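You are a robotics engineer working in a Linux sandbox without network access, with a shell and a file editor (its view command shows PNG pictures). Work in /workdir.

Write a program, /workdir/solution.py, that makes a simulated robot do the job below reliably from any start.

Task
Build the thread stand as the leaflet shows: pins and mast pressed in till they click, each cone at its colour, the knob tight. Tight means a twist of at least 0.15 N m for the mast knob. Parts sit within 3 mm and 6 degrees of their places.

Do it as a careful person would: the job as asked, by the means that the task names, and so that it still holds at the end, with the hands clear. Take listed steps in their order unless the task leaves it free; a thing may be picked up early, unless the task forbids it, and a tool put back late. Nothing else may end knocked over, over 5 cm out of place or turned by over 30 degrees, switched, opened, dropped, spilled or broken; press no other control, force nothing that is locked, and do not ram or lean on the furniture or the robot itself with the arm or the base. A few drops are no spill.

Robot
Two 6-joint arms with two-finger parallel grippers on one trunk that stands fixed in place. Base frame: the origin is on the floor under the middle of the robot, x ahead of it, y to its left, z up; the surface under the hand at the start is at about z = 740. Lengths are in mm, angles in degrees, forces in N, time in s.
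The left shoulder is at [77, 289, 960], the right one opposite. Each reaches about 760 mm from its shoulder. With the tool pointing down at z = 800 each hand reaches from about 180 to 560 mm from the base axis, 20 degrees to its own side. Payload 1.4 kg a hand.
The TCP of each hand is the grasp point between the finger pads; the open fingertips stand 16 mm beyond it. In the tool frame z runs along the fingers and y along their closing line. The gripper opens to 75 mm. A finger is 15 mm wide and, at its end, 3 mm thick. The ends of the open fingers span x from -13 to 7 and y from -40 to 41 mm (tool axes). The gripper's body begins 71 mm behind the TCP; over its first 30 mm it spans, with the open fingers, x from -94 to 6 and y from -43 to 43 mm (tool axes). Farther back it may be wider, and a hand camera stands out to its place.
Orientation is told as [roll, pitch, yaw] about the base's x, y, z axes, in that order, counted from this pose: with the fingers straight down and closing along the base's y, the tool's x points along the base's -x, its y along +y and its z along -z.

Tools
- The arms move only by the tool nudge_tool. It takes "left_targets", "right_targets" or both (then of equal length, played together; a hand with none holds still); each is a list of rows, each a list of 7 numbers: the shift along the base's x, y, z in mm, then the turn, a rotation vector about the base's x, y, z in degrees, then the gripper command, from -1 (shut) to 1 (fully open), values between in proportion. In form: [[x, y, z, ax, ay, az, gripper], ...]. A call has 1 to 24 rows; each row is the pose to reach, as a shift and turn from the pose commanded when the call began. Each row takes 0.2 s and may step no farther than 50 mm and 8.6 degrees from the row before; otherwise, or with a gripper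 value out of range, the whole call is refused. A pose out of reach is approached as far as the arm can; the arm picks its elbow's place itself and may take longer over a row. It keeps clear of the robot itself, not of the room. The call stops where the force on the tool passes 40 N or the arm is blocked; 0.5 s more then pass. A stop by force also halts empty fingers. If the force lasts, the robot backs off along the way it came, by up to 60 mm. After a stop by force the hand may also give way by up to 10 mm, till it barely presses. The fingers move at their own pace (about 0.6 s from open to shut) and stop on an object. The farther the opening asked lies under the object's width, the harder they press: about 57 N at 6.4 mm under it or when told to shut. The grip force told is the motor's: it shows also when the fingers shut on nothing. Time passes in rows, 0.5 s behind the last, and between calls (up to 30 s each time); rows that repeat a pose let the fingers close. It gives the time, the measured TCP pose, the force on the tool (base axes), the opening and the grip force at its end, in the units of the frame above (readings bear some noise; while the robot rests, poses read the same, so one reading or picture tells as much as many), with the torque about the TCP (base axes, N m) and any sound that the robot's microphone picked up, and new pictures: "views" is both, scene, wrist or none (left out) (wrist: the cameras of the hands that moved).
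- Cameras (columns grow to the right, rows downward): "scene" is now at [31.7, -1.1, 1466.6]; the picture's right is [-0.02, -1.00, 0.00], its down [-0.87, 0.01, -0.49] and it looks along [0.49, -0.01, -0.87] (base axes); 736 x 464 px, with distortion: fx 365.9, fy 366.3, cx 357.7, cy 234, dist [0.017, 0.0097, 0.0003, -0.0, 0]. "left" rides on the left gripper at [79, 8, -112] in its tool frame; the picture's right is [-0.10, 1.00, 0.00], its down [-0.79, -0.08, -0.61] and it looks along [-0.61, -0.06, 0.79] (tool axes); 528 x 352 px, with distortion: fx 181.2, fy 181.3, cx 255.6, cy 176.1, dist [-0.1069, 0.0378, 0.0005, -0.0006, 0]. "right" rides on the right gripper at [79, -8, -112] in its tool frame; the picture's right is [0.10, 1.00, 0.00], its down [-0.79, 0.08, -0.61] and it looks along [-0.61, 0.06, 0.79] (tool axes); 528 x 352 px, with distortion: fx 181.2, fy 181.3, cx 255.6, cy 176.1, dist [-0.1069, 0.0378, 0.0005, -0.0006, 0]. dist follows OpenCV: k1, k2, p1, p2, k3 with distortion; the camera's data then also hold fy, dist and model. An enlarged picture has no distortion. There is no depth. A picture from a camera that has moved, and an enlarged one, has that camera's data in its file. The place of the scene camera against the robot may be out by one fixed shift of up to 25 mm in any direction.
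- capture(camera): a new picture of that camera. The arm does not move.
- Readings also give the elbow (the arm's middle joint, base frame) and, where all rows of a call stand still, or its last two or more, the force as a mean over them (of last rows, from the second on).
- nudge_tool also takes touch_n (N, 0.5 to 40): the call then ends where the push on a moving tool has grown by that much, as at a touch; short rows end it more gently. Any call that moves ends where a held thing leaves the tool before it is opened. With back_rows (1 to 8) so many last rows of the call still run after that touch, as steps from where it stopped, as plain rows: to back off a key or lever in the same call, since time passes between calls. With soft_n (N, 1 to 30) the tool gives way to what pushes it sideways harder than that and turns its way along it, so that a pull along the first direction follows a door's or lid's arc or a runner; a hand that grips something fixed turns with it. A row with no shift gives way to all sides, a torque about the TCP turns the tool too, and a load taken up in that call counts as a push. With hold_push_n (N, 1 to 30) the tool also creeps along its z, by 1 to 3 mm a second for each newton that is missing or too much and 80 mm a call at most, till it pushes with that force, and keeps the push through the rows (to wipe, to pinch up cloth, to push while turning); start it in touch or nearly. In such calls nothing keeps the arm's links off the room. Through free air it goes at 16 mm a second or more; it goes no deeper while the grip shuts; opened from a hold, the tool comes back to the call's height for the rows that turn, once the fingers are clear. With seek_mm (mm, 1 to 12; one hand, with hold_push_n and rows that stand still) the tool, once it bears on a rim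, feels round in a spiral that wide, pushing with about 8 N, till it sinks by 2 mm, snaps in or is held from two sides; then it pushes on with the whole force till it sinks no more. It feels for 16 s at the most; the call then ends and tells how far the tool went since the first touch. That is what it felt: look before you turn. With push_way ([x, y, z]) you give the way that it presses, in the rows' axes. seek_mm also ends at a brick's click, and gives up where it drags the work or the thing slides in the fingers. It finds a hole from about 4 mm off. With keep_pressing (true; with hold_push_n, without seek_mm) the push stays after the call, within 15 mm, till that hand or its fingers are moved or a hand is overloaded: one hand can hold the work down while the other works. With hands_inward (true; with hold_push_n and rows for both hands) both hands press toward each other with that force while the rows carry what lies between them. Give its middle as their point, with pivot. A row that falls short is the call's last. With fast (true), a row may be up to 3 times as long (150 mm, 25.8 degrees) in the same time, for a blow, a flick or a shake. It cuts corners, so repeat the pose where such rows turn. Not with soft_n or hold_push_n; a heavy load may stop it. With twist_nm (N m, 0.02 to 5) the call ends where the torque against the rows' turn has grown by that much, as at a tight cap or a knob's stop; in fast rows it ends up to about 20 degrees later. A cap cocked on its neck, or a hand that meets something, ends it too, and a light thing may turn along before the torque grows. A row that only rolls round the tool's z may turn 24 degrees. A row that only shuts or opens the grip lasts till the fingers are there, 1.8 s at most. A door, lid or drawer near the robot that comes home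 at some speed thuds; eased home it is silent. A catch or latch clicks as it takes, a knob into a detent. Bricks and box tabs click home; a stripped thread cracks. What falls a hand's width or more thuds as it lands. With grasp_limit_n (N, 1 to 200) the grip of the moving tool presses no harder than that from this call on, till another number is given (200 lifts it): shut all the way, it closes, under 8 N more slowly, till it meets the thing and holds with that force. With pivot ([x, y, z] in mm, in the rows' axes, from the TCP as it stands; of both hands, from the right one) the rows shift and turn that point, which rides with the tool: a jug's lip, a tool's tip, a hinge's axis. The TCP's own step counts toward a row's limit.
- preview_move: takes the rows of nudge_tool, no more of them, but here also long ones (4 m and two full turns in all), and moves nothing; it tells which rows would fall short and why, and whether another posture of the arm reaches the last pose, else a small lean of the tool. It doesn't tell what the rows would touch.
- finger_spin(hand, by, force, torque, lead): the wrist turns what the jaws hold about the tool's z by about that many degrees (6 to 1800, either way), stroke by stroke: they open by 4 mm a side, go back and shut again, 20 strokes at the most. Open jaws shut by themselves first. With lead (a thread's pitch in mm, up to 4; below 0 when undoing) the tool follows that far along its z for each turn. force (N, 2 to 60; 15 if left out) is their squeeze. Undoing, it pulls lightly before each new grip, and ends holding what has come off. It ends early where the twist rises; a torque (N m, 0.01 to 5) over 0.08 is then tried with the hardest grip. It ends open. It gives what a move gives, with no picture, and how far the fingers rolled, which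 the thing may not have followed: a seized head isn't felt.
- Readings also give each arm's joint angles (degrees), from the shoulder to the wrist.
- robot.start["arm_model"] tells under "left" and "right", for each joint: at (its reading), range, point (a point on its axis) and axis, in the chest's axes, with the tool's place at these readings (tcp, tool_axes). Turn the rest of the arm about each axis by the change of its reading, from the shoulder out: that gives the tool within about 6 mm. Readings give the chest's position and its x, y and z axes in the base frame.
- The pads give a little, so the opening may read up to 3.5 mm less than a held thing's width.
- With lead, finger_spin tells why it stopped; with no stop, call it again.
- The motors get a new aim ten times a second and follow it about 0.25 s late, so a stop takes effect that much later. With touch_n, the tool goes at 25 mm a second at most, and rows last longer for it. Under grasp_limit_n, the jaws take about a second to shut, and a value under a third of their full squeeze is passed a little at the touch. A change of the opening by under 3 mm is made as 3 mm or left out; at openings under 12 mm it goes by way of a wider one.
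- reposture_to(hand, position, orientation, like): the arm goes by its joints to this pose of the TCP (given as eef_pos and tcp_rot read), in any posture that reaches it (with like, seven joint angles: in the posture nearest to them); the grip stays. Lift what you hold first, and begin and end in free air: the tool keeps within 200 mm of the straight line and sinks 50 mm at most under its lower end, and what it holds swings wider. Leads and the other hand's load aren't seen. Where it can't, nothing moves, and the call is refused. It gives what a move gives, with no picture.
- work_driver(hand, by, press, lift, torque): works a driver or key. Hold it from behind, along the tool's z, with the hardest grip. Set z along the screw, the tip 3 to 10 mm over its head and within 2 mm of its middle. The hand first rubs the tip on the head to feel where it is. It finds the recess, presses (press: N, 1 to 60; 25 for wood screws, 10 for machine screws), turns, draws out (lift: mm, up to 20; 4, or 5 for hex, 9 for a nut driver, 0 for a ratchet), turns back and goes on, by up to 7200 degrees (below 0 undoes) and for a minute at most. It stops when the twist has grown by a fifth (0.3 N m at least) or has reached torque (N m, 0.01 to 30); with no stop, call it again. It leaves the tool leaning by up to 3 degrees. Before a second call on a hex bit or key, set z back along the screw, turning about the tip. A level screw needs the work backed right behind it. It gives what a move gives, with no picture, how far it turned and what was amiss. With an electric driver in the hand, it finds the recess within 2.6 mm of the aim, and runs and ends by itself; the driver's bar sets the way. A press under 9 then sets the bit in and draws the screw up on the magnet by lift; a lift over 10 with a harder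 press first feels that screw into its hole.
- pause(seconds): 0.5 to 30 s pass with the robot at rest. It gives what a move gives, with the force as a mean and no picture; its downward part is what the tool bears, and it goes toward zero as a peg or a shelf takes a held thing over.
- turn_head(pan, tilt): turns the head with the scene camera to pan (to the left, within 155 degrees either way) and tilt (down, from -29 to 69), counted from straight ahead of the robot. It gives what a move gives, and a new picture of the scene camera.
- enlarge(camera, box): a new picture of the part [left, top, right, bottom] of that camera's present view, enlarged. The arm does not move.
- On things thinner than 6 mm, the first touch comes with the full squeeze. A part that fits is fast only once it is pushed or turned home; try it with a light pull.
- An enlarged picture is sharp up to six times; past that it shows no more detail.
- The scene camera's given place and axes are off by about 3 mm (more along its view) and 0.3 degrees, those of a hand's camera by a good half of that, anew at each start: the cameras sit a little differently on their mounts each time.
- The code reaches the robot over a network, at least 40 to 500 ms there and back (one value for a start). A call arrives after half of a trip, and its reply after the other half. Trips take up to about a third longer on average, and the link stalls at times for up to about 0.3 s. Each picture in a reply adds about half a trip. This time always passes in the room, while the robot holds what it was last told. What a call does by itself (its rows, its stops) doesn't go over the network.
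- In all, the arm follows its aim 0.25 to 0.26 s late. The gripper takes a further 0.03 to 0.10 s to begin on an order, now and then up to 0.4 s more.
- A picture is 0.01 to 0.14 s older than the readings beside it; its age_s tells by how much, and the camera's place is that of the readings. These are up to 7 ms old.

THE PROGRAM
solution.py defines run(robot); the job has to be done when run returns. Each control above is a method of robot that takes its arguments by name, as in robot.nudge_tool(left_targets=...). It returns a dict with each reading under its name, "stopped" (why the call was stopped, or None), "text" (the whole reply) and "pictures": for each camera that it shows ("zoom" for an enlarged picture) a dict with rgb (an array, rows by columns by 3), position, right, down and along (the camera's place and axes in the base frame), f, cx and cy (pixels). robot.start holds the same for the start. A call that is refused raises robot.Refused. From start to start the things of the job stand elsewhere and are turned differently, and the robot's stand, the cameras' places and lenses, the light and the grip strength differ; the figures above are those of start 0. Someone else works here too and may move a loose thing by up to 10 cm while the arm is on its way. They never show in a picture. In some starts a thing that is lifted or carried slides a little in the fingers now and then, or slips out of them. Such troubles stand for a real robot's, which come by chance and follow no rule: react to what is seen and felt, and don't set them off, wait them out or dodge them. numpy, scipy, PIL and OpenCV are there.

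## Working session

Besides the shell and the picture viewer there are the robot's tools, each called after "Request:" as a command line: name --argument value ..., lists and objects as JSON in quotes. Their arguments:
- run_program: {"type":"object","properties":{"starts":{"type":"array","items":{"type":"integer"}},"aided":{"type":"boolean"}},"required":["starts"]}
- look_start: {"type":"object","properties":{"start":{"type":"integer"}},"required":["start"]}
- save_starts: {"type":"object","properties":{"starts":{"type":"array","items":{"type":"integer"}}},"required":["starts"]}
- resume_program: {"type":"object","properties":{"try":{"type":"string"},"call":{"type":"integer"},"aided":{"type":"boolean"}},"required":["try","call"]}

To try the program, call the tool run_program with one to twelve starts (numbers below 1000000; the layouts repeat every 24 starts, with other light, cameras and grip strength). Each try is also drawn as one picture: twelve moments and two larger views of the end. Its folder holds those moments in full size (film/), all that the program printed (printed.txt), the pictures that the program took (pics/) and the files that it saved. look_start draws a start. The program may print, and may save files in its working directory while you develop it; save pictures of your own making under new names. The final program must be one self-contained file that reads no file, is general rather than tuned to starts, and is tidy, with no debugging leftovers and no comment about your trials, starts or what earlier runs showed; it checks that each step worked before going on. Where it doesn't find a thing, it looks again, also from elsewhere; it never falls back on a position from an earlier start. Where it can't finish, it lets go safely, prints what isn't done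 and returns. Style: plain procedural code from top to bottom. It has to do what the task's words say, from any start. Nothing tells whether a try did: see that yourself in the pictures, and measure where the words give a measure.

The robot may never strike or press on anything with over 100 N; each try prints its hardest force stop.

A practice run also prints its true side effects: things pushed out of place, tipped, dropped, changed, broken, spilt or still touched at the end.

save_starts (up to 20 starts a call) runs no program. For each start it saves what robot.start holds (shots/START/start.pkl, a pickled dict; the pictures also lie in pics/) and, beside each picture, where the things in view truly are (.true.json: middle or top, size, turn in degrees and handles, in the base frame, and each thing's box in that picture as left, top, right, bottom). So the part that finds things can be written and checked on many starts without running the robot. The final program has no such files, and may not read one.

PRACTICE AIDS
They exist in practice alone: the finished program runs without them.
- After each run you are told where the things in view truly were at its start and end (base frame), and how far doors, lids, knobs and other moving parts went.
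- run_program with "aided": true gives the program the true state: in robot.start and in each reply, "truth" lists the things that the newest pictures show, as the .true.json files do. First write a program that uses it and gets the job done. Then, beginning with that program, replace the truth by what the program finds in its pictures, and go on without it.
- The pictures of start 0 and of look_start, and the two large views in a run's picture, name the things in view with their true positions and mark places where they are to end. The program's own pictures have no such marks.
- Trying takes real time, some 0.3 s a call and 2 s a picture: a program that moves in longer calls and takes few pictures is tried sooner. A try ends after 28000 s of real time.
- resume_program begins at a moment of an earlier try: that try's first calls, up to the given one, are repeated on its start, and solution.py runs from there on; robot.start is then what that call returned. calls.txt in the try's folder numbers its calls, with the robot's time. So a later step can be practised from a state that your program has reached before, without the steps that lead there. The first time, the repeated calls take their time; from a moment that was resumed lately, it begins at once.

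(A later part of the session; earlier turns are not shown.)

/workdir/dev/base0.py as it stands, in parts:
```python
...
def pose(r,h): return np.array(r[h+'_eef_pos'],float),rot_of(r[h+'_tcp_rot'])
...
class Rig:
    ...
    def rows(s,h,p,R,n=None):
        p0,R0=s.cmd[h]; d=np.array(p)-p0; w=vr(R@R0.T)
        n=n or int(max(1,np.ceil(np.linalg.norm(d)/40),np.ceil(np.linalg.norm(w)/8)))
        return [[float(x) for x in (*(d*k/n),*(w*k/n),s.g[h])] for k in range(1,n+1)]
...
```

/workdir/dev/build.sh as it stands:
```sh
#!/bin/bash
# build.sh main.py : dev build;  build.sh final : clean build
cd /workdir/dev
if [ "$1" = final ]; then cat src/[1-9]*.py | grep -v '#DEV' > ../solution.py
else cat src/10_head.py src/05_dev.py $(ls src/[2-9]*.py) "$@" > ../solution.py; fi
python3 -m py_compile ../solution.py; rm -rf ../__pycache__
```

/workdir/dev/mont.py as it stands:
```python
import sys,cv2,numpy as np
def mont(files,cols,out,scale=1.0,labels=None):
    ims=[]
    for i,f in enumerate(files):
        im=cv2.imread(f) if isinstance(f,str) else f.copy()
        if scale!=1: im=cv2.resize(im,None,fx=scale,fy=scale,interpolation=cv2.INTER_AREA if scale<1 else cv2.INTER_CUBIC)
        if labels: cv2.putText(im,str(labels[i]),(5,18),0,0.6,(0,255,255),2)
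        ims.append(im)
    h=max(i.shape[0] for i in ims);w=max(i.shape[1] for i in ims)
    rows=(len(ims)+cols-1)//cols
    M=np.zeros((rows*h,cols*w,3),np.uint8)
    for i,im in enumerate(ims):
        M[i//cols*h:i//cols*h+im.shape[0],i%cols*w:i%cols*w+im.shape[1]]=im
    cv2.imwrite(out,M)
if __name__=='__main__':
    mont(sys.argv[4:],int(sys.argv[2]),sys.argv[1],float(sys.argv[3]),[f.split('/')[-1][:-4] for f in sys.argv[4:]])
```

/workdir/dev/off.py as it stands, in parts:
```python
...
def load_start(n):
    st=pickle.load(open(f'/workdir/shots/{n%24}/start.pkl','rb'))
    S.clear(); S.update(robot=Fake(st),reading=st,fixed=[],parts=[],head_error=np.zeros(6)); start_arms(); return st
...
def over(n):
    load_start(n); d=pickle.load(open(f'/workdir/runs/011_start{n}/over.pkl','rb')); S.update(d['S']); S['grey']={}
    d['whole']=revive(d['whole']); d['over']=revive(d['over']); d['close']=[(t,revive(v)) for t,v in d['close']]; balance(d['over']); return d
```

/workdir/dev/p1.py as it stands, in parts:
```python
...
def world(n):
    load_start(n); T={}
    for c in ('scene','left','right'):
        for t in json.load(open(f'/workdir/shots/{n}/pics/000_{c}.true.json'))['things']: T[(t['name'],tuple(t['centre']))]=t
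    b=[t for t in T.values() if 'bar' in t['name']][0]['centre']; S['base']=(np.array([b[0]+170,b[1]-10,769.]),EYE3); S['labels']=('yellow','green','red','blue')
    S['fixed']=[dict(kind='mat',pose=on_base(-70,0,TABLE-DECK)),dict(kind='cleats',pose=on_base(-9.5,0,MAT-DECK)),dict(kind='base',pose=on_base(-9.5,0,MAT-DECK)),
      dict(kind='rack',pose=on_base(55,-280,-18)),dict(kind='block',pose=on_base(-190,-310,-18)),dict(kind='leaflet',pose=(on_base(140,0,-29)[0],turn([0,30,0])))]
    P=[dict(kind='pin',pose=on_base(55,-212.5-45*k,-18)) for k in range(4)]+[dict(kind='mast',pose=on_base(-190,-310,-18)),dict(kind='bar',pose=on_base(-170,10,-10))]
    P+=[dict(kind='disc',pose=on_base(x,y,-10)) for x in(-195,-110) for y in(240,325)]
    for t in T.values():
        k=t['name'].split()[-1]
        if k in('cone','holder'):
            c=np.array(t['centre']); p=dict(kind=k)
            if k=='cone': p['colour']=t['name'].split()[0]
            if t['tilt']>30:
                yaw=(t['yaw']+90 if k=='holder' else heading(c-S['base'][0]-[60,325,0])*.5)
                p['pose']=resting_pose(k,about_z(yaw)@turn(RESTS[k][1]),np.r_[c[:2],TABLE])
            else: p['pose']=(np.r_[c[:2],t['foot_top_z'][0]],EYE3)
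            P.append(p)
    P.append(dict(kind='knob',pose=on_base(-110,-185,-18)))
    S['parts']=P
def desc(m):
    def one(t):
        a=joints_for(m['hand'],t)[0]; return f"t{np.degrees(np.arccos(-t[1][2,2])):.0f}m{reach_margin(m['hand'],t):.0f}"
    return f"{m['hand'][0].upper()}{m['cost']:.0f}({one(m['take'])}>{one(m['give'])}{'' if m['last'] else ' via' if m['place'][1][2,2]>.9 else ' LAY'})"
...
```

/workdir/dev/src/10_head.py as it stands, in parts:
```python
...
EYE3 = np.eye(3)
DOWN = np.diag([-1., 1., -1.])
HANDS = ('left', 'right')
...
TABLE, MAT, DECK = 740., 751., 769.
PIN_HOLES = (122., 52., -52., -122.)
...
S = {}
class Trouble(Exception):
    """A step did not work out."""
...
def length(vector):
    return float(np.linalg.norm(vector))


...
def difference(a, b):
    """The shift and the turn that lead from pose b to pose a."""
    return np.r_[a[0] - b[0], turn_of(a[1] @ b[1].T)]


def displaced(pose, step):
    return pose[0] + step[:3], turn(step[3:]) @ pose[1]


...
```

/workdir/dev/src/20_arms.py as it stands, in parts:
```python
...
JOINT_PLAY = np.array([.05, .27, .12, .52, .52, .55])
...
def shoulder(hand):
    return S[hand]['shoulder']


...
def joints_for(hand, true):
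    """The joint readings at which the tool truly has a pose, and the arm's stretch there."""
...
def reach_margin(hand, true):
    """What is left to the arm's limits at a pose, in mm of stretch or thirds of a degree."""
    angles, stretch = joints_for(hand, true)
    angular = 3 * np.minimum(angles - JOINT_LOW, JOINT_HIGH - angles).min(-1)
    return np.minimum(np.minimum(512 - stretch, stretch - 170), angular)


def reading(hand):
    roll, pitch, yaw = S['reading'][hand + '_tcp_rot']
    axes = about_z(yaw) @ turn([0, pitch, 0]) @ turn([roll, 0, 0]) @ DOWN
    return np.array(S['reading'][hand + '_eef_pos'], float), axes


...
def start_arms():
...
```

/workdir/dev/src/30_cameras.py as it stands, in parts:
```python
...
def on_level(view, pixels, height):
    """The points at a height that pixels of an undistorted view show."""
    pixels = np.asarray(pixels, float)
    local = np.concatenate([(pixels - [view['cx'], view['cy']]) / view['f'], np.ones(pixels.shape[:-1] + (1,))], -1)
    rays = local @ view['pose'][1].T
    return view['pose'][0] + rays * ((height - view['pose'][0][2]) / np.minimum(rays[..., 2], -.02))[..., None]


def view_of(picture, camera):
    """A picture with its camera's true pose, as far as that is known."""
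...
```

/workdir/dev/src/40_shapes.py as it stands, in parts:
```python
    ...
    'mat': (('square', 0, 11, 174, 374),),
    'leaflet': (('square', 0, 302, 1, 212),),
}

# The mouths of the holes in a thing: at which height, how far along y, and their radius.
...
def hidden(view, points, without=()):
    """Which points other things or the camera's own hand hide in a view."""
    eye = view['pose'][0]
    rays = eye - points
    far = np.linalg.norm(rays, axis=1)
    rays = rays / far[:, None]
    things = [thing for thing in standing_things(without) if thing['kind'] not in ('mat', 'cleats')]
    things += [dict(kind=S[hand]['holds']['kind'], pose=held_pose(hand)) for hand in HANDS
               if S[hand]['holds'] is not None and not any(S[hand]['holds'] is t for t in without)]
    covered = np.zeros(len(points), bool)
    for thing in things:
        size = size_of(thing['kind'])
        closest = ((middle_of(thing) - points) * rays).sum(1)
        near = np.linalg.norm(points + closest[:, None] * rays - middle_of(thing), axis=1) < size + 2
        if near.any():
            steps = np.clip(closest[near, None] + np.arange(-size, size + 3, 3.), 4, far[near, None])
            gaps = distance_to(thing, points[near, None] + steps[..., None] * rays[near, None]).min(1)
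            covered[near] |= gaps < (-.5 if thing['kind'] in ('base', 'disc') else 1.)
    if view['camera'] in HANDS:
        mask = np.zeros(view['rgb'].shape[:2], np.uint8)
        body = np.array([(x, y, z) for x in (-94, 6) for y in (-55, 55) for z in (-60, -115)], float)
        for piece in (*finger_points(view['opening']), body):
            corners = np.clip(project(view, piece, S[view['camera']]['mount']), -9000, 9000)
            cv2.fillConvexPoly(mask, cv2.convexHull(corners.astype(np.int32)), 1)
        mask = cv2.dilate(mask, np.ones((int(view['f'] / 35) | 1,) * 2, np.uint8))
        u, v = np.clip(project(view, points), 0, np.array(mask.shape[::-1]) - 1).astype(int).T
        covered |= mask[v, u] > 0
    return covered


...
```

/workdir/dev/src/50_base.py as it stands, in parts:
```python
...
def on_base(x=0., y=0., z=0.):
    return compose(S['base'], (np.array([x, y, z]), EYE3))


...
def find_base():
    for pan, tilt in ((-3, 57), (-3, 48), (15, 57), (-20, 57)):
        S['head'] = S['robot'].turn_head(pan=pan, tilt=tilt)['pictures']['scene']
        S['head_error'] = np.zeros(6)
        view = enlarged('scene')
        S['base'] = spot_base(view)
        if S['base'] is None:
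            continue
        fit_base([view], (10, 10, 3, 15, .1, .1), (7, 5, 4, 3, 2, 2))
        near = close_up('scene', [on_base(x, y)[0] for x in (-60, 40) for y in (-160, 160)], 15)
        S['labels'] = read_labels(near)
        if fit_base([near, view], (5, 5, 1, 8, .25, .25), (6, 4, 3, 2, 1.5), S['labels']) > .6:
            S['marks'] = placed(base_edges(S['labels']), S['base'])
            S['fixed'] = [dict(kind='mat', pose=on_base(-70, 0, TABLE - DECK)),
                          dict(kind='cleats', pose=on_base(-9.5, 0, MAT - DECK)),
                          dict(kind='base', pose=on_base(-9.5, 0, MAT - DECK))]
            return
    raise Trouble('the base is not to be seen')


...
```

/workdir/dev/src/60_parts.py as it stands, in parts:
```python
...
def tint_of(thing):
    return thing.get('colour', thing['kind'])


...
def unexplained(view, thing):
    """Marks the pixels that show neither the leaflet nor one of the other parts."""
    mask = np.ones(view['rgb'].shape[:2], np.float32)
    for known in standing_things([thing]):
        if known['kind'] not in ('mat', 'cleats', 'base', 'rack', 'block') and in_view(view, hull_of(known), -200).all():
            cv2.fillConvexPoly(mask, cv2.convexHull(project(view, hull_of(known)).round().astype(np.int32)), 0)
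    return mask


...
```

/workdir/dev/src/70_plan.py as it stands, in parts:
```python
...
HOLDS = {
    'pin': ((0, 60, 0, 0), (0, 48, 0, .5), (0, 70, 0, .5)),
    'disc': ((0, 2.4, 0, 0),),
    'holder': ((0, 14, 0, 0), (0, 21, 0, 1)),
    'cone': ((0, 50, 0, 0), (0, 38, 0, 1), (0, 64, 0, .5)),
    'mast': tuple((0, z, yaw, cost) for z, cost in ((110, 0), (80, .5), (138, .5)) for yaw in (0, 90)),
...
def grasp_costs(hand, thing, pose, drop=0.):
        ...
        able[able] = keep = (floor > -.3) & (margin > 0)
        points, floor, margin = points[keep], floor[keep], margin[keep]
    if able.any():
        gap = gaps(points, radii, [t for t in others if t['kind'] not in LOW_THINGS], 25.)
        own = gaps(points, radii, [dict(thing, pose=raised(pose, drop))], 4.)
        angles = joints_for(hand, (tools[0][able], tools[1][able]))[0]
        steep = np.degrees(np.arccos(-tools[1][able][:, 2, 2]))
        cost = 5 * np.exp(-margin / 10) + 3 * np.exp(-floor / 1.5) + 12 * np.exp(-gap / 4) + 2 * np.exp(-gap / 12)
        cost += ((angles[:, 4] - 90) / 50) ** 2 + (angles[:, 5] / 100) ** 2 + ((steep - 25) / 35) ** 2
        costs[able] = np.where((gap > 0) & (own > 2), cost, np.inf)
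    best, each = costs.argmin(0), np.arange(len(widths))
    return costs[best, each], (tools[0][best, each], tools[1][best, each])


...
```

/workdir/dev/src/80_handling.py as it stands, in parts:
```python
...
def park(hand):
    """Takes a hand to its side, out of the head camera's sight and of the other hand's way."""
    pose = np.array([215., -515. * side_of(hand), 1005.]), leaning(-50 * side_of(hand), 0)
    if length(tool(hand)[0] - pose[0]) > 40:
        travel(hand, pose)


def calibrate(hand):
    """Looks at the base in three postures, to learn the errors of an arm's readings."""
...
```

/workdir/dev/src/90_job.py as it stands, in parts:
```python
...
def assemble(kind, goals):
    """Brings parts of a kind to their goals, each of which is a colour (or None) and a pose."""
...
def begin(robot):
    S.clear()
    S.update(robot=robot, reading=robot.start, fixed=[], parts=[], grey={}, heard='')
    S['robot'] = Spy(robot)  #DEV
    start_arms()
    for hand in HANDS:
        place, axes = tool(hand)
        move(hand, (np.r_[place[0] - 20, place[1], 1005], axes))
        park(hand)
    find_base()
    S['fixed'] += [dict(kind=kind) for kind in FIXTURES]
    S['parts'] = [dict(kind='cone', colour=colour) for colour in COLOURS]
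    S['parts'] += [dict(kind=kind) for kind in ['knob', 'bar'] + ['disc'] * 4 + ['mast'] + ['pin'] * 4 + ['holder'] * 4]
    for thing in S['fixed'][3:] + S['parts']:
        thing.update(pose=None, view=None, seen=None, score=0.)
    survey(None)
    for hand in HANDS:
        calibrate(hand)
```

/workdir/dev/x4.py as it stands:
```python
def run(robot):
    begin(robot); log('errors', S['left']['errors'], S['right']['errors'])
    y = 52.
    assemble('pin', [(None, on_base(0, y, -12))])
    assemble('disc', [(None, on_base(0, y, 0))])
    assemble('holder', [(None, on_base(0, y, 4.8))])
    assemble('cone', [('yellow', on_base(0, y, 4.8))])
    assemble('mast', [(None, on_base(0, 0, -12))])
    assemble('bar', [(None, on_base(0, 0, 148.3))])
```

Request:
run_program --starts '[13]'

```text
start 13: the program crashed; ended at 13 s after 9 calls; force stops 0; side effects: none; picture: runs/013_start13/film.png
truly, at the start (base frame, mm): felt disc middle [330.0, 385.0, 761.0], turned -90.0 degrees; cone holder middle [375.0, -168.0, 766.0], turned -86.0 degrees; yellow overlock cone middle [425.0, 403.0, 793.0], turned 90.0 degrees; felt disc middle [330.0, 300.0, 761.0], turned -90.0 degrees; cone holder middle [298.0, -116.0, 766.0], turned -33.0 degrees; green overlock cone middle [541.0, 420.0, 793.0], turned -57.0 degrees; felt disc middle [245.0, 385.0, 761.0], turned -90.0 degrees; cone holder middle [334.0, -267.0, 766.0], turned 99.0 degrees; red overlock cone middle [415.0, 300.0, 793.0], turned -90.0 degrees; felt disc middle [245.0, 300.0, 761.0], turned -90.0 degrees; cone holder middle [387.0, -229.0, 766.0], turned 3.0 degrees; blue overlock cone middle [512.0, 278.0, 793.0], turned -163.0 degrees; thread guide bar middle [270.0, 70.0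, 763.0], turned -90.0 degrees; spool pin middle [495.0, -152.0, 792.0], turned -90.0 degrees; spool pin middle [495.0, -197.0, 792.0], turned -90.0 degrees; spool pin middle [495.0, -242.0, 792.0], turned -90.0 degrees
truly, at the end (base frame, mm): felt disc middle [330.0, 385.0, 761.0], turned -90.0 degrees; cone holder middle [375.0, -168.0, 766.0], turned -86.0 degrees; yellow overlock cone middle [425.0, 403.0, 793.0], turned 90.0 degrees; felt disc middle [330.0, 300.0, 761.0], turned -90.0 degrees; cone holder middle [298.0, -116.0, 766.0], turned -33.0 degrees; green overlock cone middle [541.0, 420.0, 793.0], turned -57.0 degrees; felt disc middle [245.0, 385.0, 761.0], turned -90.0 degrees; cone holder middle [334.0, -267.0, 766.0], turned 99.0 degrees; red overlock cone middle [415.0, 300.0, 793.0], turned -90.0 degrees; felt disc middle [245.0, 300.0, 761.0], turned -90.0 degrees; cone holder middle [387.0, -229.0, 766.0], turned 3.0 degrees; blue overlock cone middle [512.0, 278.0, 793.0], turned -163.0 degrees; thread guide bar middle [270.0, 70.0, 763.0], turned -90.0 degrees; spool pin middle [495.0, -152.0, 792.0], turned -90.0 degrees; spool pin middle [495.0, -197.0, 792.0], turned -90.0 degrees; spool pin middle [495.0, -242.0, 792.0], turned -90.0 degrees
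Traceback (most recent call last):
  File "solution.py", line 1665, in run
    begin(robot); log('errors', S['left']['errors'], S['right']['errors'])
    ~~~~~^^^^^^^
  File "solution.py", line 1663, in begin
    calibrate(hand)
    ~~~~~~~~~^^^^^^
  File "solution.py", line 1344, in calibrate
    travel(hand, within_reach(hand, (place, leaning(heading(place - shoulder(hand)) + yaw * side_of(hand), tilt))))
                 ~~~~~~~~~~~~^^^^^^^^^^^^^^^^^^^^^^^^^^^^^^^^^^^^^^^^^^^^^^^^^^^^^^^^^^^^^^^^^^^^^^^^^^^^^^^^^^^^^
  File "solution.py", line 1294, in within_reach
    margins = reach_margin(hand, (places, pose[1]))
  File "solution.py", line 268, in reach_margin
    angles, stretch = joints_for(hand, true)
                      ~~~~~~~~~~^^^^^^^^^^^^
  File "solution.py", line 262, in joints_for
    angles, stretch = joints(hand, (place - e[6:9] - axes @ e[9:12], axes))
                      ~~~~~~^^^^^^^^^^^^^^^^^^^^^^^^^^^^^^^^^^^^^^^^^^^^^^^
  File "solution.py", line 226, in joints
    outward = np.cos(azimuth) * ahead + np.sin(azimuth) * left
              ~~~~~~~~~~~~~~~~^~~~~~~
ValueError: operands could not be broadcast together with shapes (100,) (3,)
```

```bash
cd /workdir/dev; python3 - <<'E'
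s=open('src/80_handling.py').read()
s=s.replace("margins = reach_margin(hand, (places, pose[1]))","margins = reach_margin(hand, (places, np.tile(pose[1], (len(places), 1, 1))))")
open('src/80_handling.py','w').write(s)
E
cat > mock.py <<'E'
"""perfect-kinematics mock: exercises planning and motion code without pictures"""
import p1, off
from p1 import *
G=off.__dict__
class Mock:
    Refused=Exception
    def __init__(s): s.cmd={h:reading(h) for h in HANDS}; s.r=dict(S['reading']); s.rows=0; s.calls=0; s.low=99
    def nudge_tool(s,views=None,**kw):
        h='left' if 'left_targets' in kw else 'right'; rows=np.array(kw[h+'_targets']); assert 1<=len(rows)<=24
        prev=s.cmd[h]
        for row in rows:
            p=displaced(s.cmd[h],row[:6]); d=difference(p,prev); assert length(d[:3])<=50 and length(d[3:])<=8.6,d; prev=p
            m=reach_margin(h,p)
            if m<-5 and m<s.low: s.low=m; print('    out of reach',h,p[0],m)
        s.cmd[h]=p; R=p[1]@DOWN; s.rows+=len(rows); s.calls+=1
        s.r[h+'_eef_pos']=p[0]; s.r[h+'_tcp_rot']=np.degrees([np.arctan2(R[2,1],R[2,2]),-np.arcsin(R[2,0]),np.arctan2(R[1,0],R[0,0])])
        w=37.5*(rows[-1][6]+1); s.r[h+'_gripper_width']=w if w>0 else S['w']-1
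        s.r.update(stopped=None,text='heard: snap'); return dict(s.r)
def nt(what,*a):
    if what=='travel' and (a[3]<0 or V): print('    travel',*a)
    if what=='say' and a[0]=='TROUBLE': print('   ',*a)
    if what=='plan': S['w']=a[0]['width']; print('  ',tint_of(a[0]['thing']),desc(a[0]),end='\n' if V else '')
def sv(kind):
    for h in HANDS: park(h)
def hunt_(t): raise Trouble('hunt '+t['kind'])
G.update(note=nt,locate=lambda h:dict(located=True),balance=lambda v:S['grey'].update(left=1,right=1),close_up=lambda *a:None,fit_thing=lambda t,*a:(t['pose'],1),evidence=lambda *a:1,survey=sv,hunt=hunt_,JOINT_PLAY=np.zeros(6))
V='v' in sys.argv
if __name__=='__main__':
  for n in [int(a) for a in sys.argv[1:] if a!='v']:
    world(n); S.update(grey={},heard=''); S['robot']=m=Mock(); print('==',n); t0=time.time()
    for t in S['parts']: t.update(score=1,view=None)
    for h in HANDS: park(h); calibrate(h)
    try:
        assemble('pin',[(None,on_base(0,y,-12)) for y in PIN_HOLES])
        assemble('disc',[(None,on_base(0,y,0)) for y in PIN_HOLES[::-1]])
        assemble('holder',[(None,on_base(0,y,4.8)) for y in PIN_HOLES])
        assemble('cone',[(c,on_base(0,y,4.8)) for c,y in zip(S['labels'],PIN_HOLES)][::-1])
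        assemble('mast',[(None,on_base(0,0,-12))]); assemble('bar',[(None,on_base(0,0,148.3))])
    except Trouble as e: print('TROUBLE',e)
    print('\n  rows',m.rows,'calls',m.calls,'cpu',round(time.time()-t0))
E
python3 mock.py 13 7 15
```

```text
== 13
   pin L7(t45m44>t45m73)   pin R7(t30m170>t30m48)   pin R7(t30m168>t30m118)   pin R7(t23m129>t23m126)   disc L8(t20m52>t20m50)   disc L7(t20m39>t20m95)   disc L8(t5m40>t5m84)   disc L8(t5m63>t5m76)   holder L7(t30m54>t30m127)   holder R8(t30m65>t30m55)   holder R7(t15m69>t15m60)   holder L8(t23m89>t23m58)   blue L7(t30m157>t30m82)   red L7(t30m90>t30m126)   green L7(t23m83>t23m147)   yellow L7(t30m113>t30m148)   mast L8(t38m43>t38m114)   bar L9(t15m89>t15m57)
  rows 2028 calls 255 cpu 20
== 7
   pin R8(t52m113>t52m42)   pin R7(t45m84>t45m55)   pin R7(t38m53>t38m70)   pin R7(t38m49>t38m92)   disc R8(t35m39>t35m88)   disc R9(t45m27>t45m80)   disc L9(t40m101>t40m41)   disc L8(t30m59>t30m45)   holder L8(t38m81>t38m73)   holder L9(t38m116>t38m41)   holder R9(t30m42>t30m47)   holder R15(t41m40>t60m149)   red L9(t52m147>t52m37)   green L8(t45m53>t45m62)   yellow L7(t38m126>t38m65)   blue L14(t38m29>t38m125 via)   blue R7(t38m129>t38m87)   mast R8(t45m40>t45m55)   bar R23(t24m132>t24m28)
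  rows 2241 calls 273 cpu 12
== 15
   pin R7(t30m124>t30m65)   pin R7(t30m120>t30m104)   pin R7(t30m115>t30m148)   pin R7(t23m73>t23m135)   disc R7(t30m112>t30m168)   disc R8(t25m45>t25m121)   disc R7(t30m35>t30m115)   disc L7(t25m73>t25m88)   holder R8(t30m98>t30m65)   holder R8(t23m129>t23m79)   holder R8(t15m50>t15m91)    travel right 1120 80 -0.7953038434534463 13
    travel right 1120 80 -2.3224284150451524 20
   holder R18(t38m16>t60m65)   red R7(t38m38>t38m164)   blue R8(t52m46>t52m86)   yellow L7(t30m144>t30m100)   green L18(t40m36>t40m31 LAY)   green L10(t35m30>t60m131)    out of reach left [173.6 231.2 962.9] -7.265555929581666
    out of reach left [147.1 242.7 970. ] -10.695846491514871
   mast R7(t23m67>t23m77)   bar R10(t20m93>t20m38)
  rows 2184 calls 271 cpu 21
```

View /workdir/runs/009_start5/film.png

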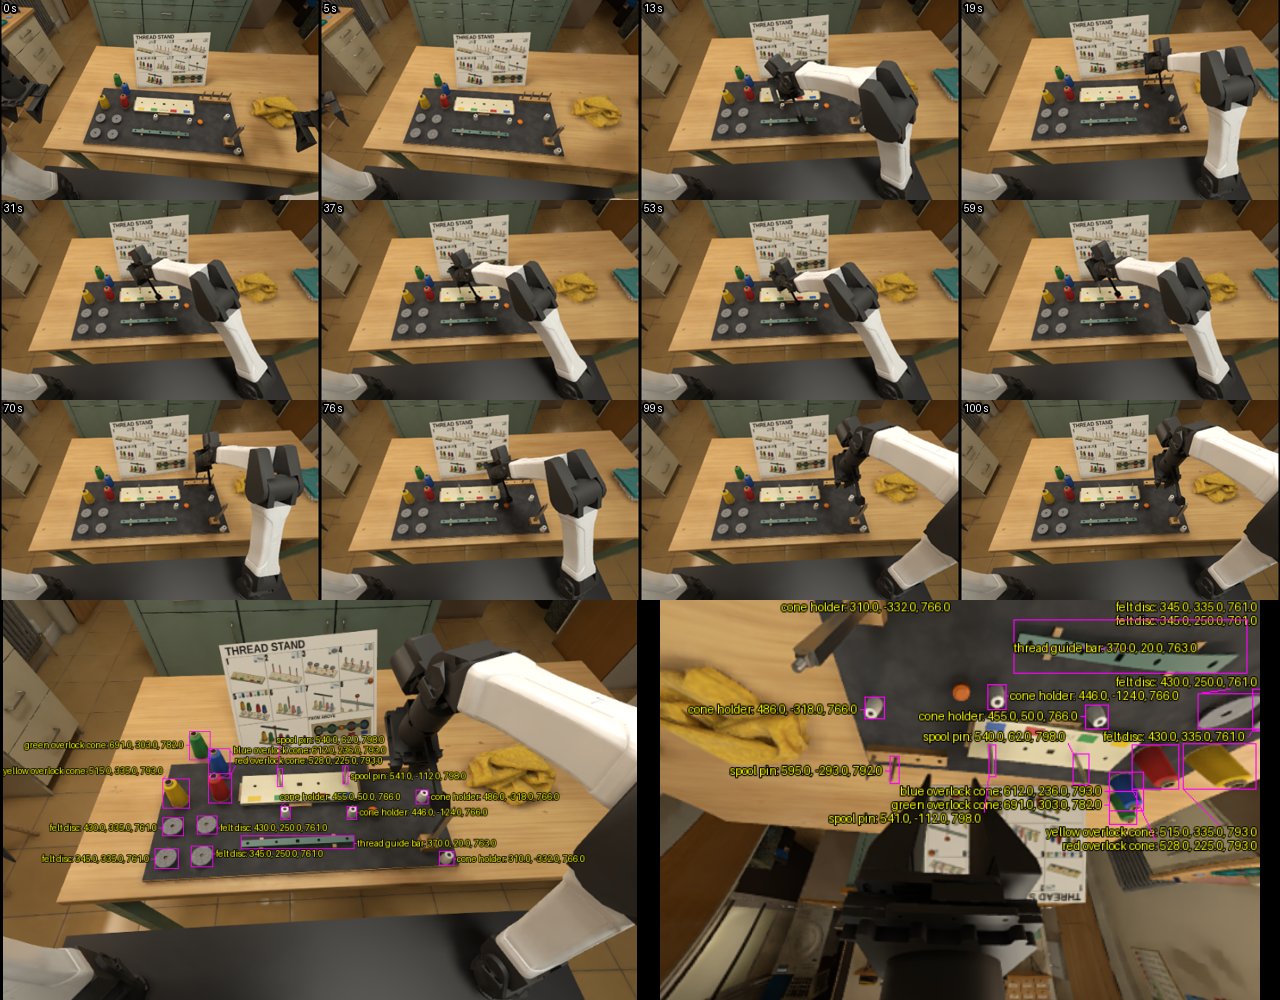

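```bash
cd /workdir/dev; cat > q.py <<'E'
from off import *
for n in (0,):
    st=load_start(n); v=view_of(st['pictures']['scene'],'scene')
    print(on_level(v,[(147,350),(400,347),(620,343),(115,455),(585,450)],893))
    print(st['arm_model']['right']['point'][:2])
d=over(15); print(on_level(d['over'],[(10,402),(370,380),(610,366)],893), S['head_error'])
d=over(17); print(on_level(d['over'],[(10,388),(370,372),(610,362)],893))
E
python3 q.py
```

```text
[[ 152.7  318.4  893. ]
 [ 151.4  -67.7  893. ]
 [ 152.2 -406.5  893. ]
 [  15.7  325.1  893. ]
 [  11.9 -307.8  893. ]]
[[60.0, -300.0, -40.9], [76.3, -311.6, 0.0]]
[[ 147.4  294.8  893. ]
 [ 148.8  -74.7  893. ]
 [ 149.1 -330.4  893. ]] [  0.    0.  -12.7  -0.1   0.    0. ]
[[ 152.7  345.9  893. ]
 [ 149.2  -28.3  893. ]
 [ 146.1 -284.6  893. ]]
```

```bash
cd /workdir/dev; python3 - <<'E'
s=open('src/40_shapes.py').read()
s=s.replace("""    'leaflet': (('square', 0, 302, 1, 212),),
""","""    'leaflet': (('square', 0, 302, 1, 212),),
    'plate': (('square', 0, 150, 150, 415),),
""")
s=s.replace("not in ('mat', 'cleats')]","not in ('plate', 'mat', 'cleats')]")
open('src/40_shapes.py','w').write(s)
s=open('src/60_parts.py').read()
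s=s.replace("not in ('mat', 'cleats', 'base', 'rack', 'block') and","in (*HOLDS, 'leaflet') and")
open('src/60_parts.py','w').write(s)
s=open('src/50_base.py').read()
s=s.replace("""            S['fixed'] = [dict(kind='mat', pose=on_base(-70, 0, TABLE - DECK)),
                          dict(kind='cleats', pose=on_base(-9.5, 0, MAT - DECK)),
                          dict(kind='base', pose=on_base(-9.5, 0, MAT - DECK))]""","""            S['fixed'] += [dict(kind='mat', pose=on_base(-70, 0, TABLE - DECK))]
            S['fixed'] += [dict(kind=kind, pose=on_base(-9.5, 0, MAT - DECK)) for kind in ('cleats', 'base')]""")
open('src/50_base.py','w').write(s)
s=open('src/90_job.py').read()
s=s.replace("""    start_arms()
    for hand""","""    start_arms()
    S['fixed'].append(dict(kind='plate', pose=((shoulder('left') + shoulder('right')) / 2 - [58, 0, 217], EYE3)))
    for hand""").replace("S['fixed'][3:]","S['fixed'][-3:]")
open('src/90_job.py','w').write(s)
s=open('src/70_plan.py').read()
s=s.replace("+ ((steep - 25) / 35) ** 2\n","+ ((steep - 25) / 35) ** 2\n        cost += (np.maximum(angles[:, 0], 0) / 62) ** 4\n")
open('src/70_plan.py','w').write(s)
s=open('p1.py').read()
s=s.replace("      dict(kind='rack'","      dict(kind='plate',pose=(np.array([2,0,743.]),EYE3)),dict(kind='rack'")
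open('p1.py','w').write(s)
s=open('mock.py').read()
s=s.replace("p[0],m)","p[0],m,joints_for(h,p))")
open('mock.py','w').write(s)
E
python3 mock.py 15 6
```

```text
== 15
   pin R7(t30m124>t30m65)   pin R7(t30m120>t30m104)   pin R7(t30m115>t30m148)   pin R7(t23m73>t23m135)   disc R8(t30m67>t30m168)   disc R8(t20m67>t20m112)   disc L8(t25m73>t25m45)   disc L8(t15m37>t15m45)   holder R8(t30m98>t30m65)   holder R8(t23m129>t23m79)   holder R8(t15m50>t15m91)    travel right 1120 80 -0.7953038434534463 13
    travel right 1120 80 -2.3224284150449748 20
   holder R18(t38m16>t60m65)   blue R9(t45m21>t45m118)   red L8(t45m113>t45m53)   yellow L7(t30m144>t30m100)   green L19(t40m36>t40m131 LAY)   green L11(t35m27>t60m131)   mast R7(t23m67>t23m77)   bar R10(t25m100>t25m40)
  rows 2133 calls 271 cpu 21
== 6
   pin R7(t30m120>t30m94)   pin R7(t30m114>t30m128)   pin R7(t30m104>t30m163)   pin R7(t30m89>t30m168)   disc R8(t30m107>t30m165)   disc R8(t15m89>t15m105)   disc R8(t30m37>t30m139)   disc L8(t25m36>t25m61)   holder R7(t23m118>t23m68)   holder R7(t23m126>t23m102)   holder R8(t15m45>t15m105)   holder R21(t23m132>t23m64 LAY)   holder R12(t38m44>t60m48)   blue R8(t45m36>t45m111)   red R8(t30m43>t30m133)   green L7(t38m124>t38m60)   yellow L7(t30m154>t30m71)   mast R7(t23m90>t23m97)   bar R10(t20m91>t20m44)
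  rows 2126 calls 269 cpu 18
```

```bash
cd /workdir/dev; ./build.sh x4.py
```

```text
(no output)
```

Request:
run_program --starts '[13]'

```text
start 13: the program ran to its end; ended at 397 s after 246 calls; force stops 0; side effects: none; picture: runs/014_start13/film.png
truly, at the start (base frame, mm): felt disc middle [330.0, 385.0, 761.0], turned -90.0 degrees; cone holder middle [375.0, -168.0, 766.0], turned -86.0 degrees; yellow overlock cone middle [425.0, 403.0, 793.0], turned 90.0 degrees; felt disc middle [330.0, 300.0, 761.0], turned -90.0 degrees; cone holder middle [298.0, -116.0, 766.0], turned -33.0 degrees; green overlock cone middle [541.0, 420.0, 793.0], turned -57.0 degrees; felt disc middle [245.0, 385.0, 761.0], turned -90.0 degrees; cone holder middle [334.0, -267.0, 766.0], turned 99.0 degrees; red overlock cone middle [415.0, 300.0, 793.0], turned -90.0 degrees; felt disc middle [245.0, 300.0, 761.0], turned -90.0 degrees; cone holder middle [387.0, -229.0, 766.0], turned 3.0 degrees; blue overlock cone middle [512.0, 278.0, 793.0], turned -163.0 degrees; thread guide bar middle [270.0, 70.0, 763.0], turned -90.0 degrees; spool pin middle [495.0, -152.0, 792.0], turned -90.0 degrees; spool pin middle [495.0, -197.0, 792.0], turned -90.0 degrees; spool pin middle [495.0, -242.0, 792.0], turned -90.0 degrees
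truly, at the end (base frame, mm): felt disc middle [440.0, 111.0, 771.0], turned -137.0 degrees; cone holder middle [375.0, -168.0, 766.0], turned -86.0 degrees; yellow overlock cone middle [440.0, 113.0, 816.0], turned 44.0 degrees; felt disc middle [330.0, 300.0, 761.0], turned -90.0 degrees; cone holder middle [439.0, 112.0, 789.0], turned -3.0 degrees; green overlock cone middle [541.0, 420.0, 793.0], turned -57.0 degrees; felt disc middle [245.0, 385.0, 761.0], turned -90.0 degrees; cone holder middle [334.0, -267.0, 766.0], turned 99.0 degrees; red overlock cone middle [415.0, 300.0, 793.0], turned -90.0 degrees; felt disc middle [245.0, 300.0, 761.0], turned -90.0 degrees; cone holder middle [387.0, -229.0, 766.0], turned 3.0 degrees; blue overlock cone middle [512.0, 278.0, 793.0], turned -162.0 degrees; thread guide bar middle [440.0, 60.0, 921.0], turned -90.0 degrees; spool pin middle [495.0, -152.0, 792.0], turned -90.0 degrees; spool pin middle [495.0, -197.0, 792.0], turned -90.0 degrees; spool pin middle [495.0, -242.0, 792.0], turned -90.0 degrees
```

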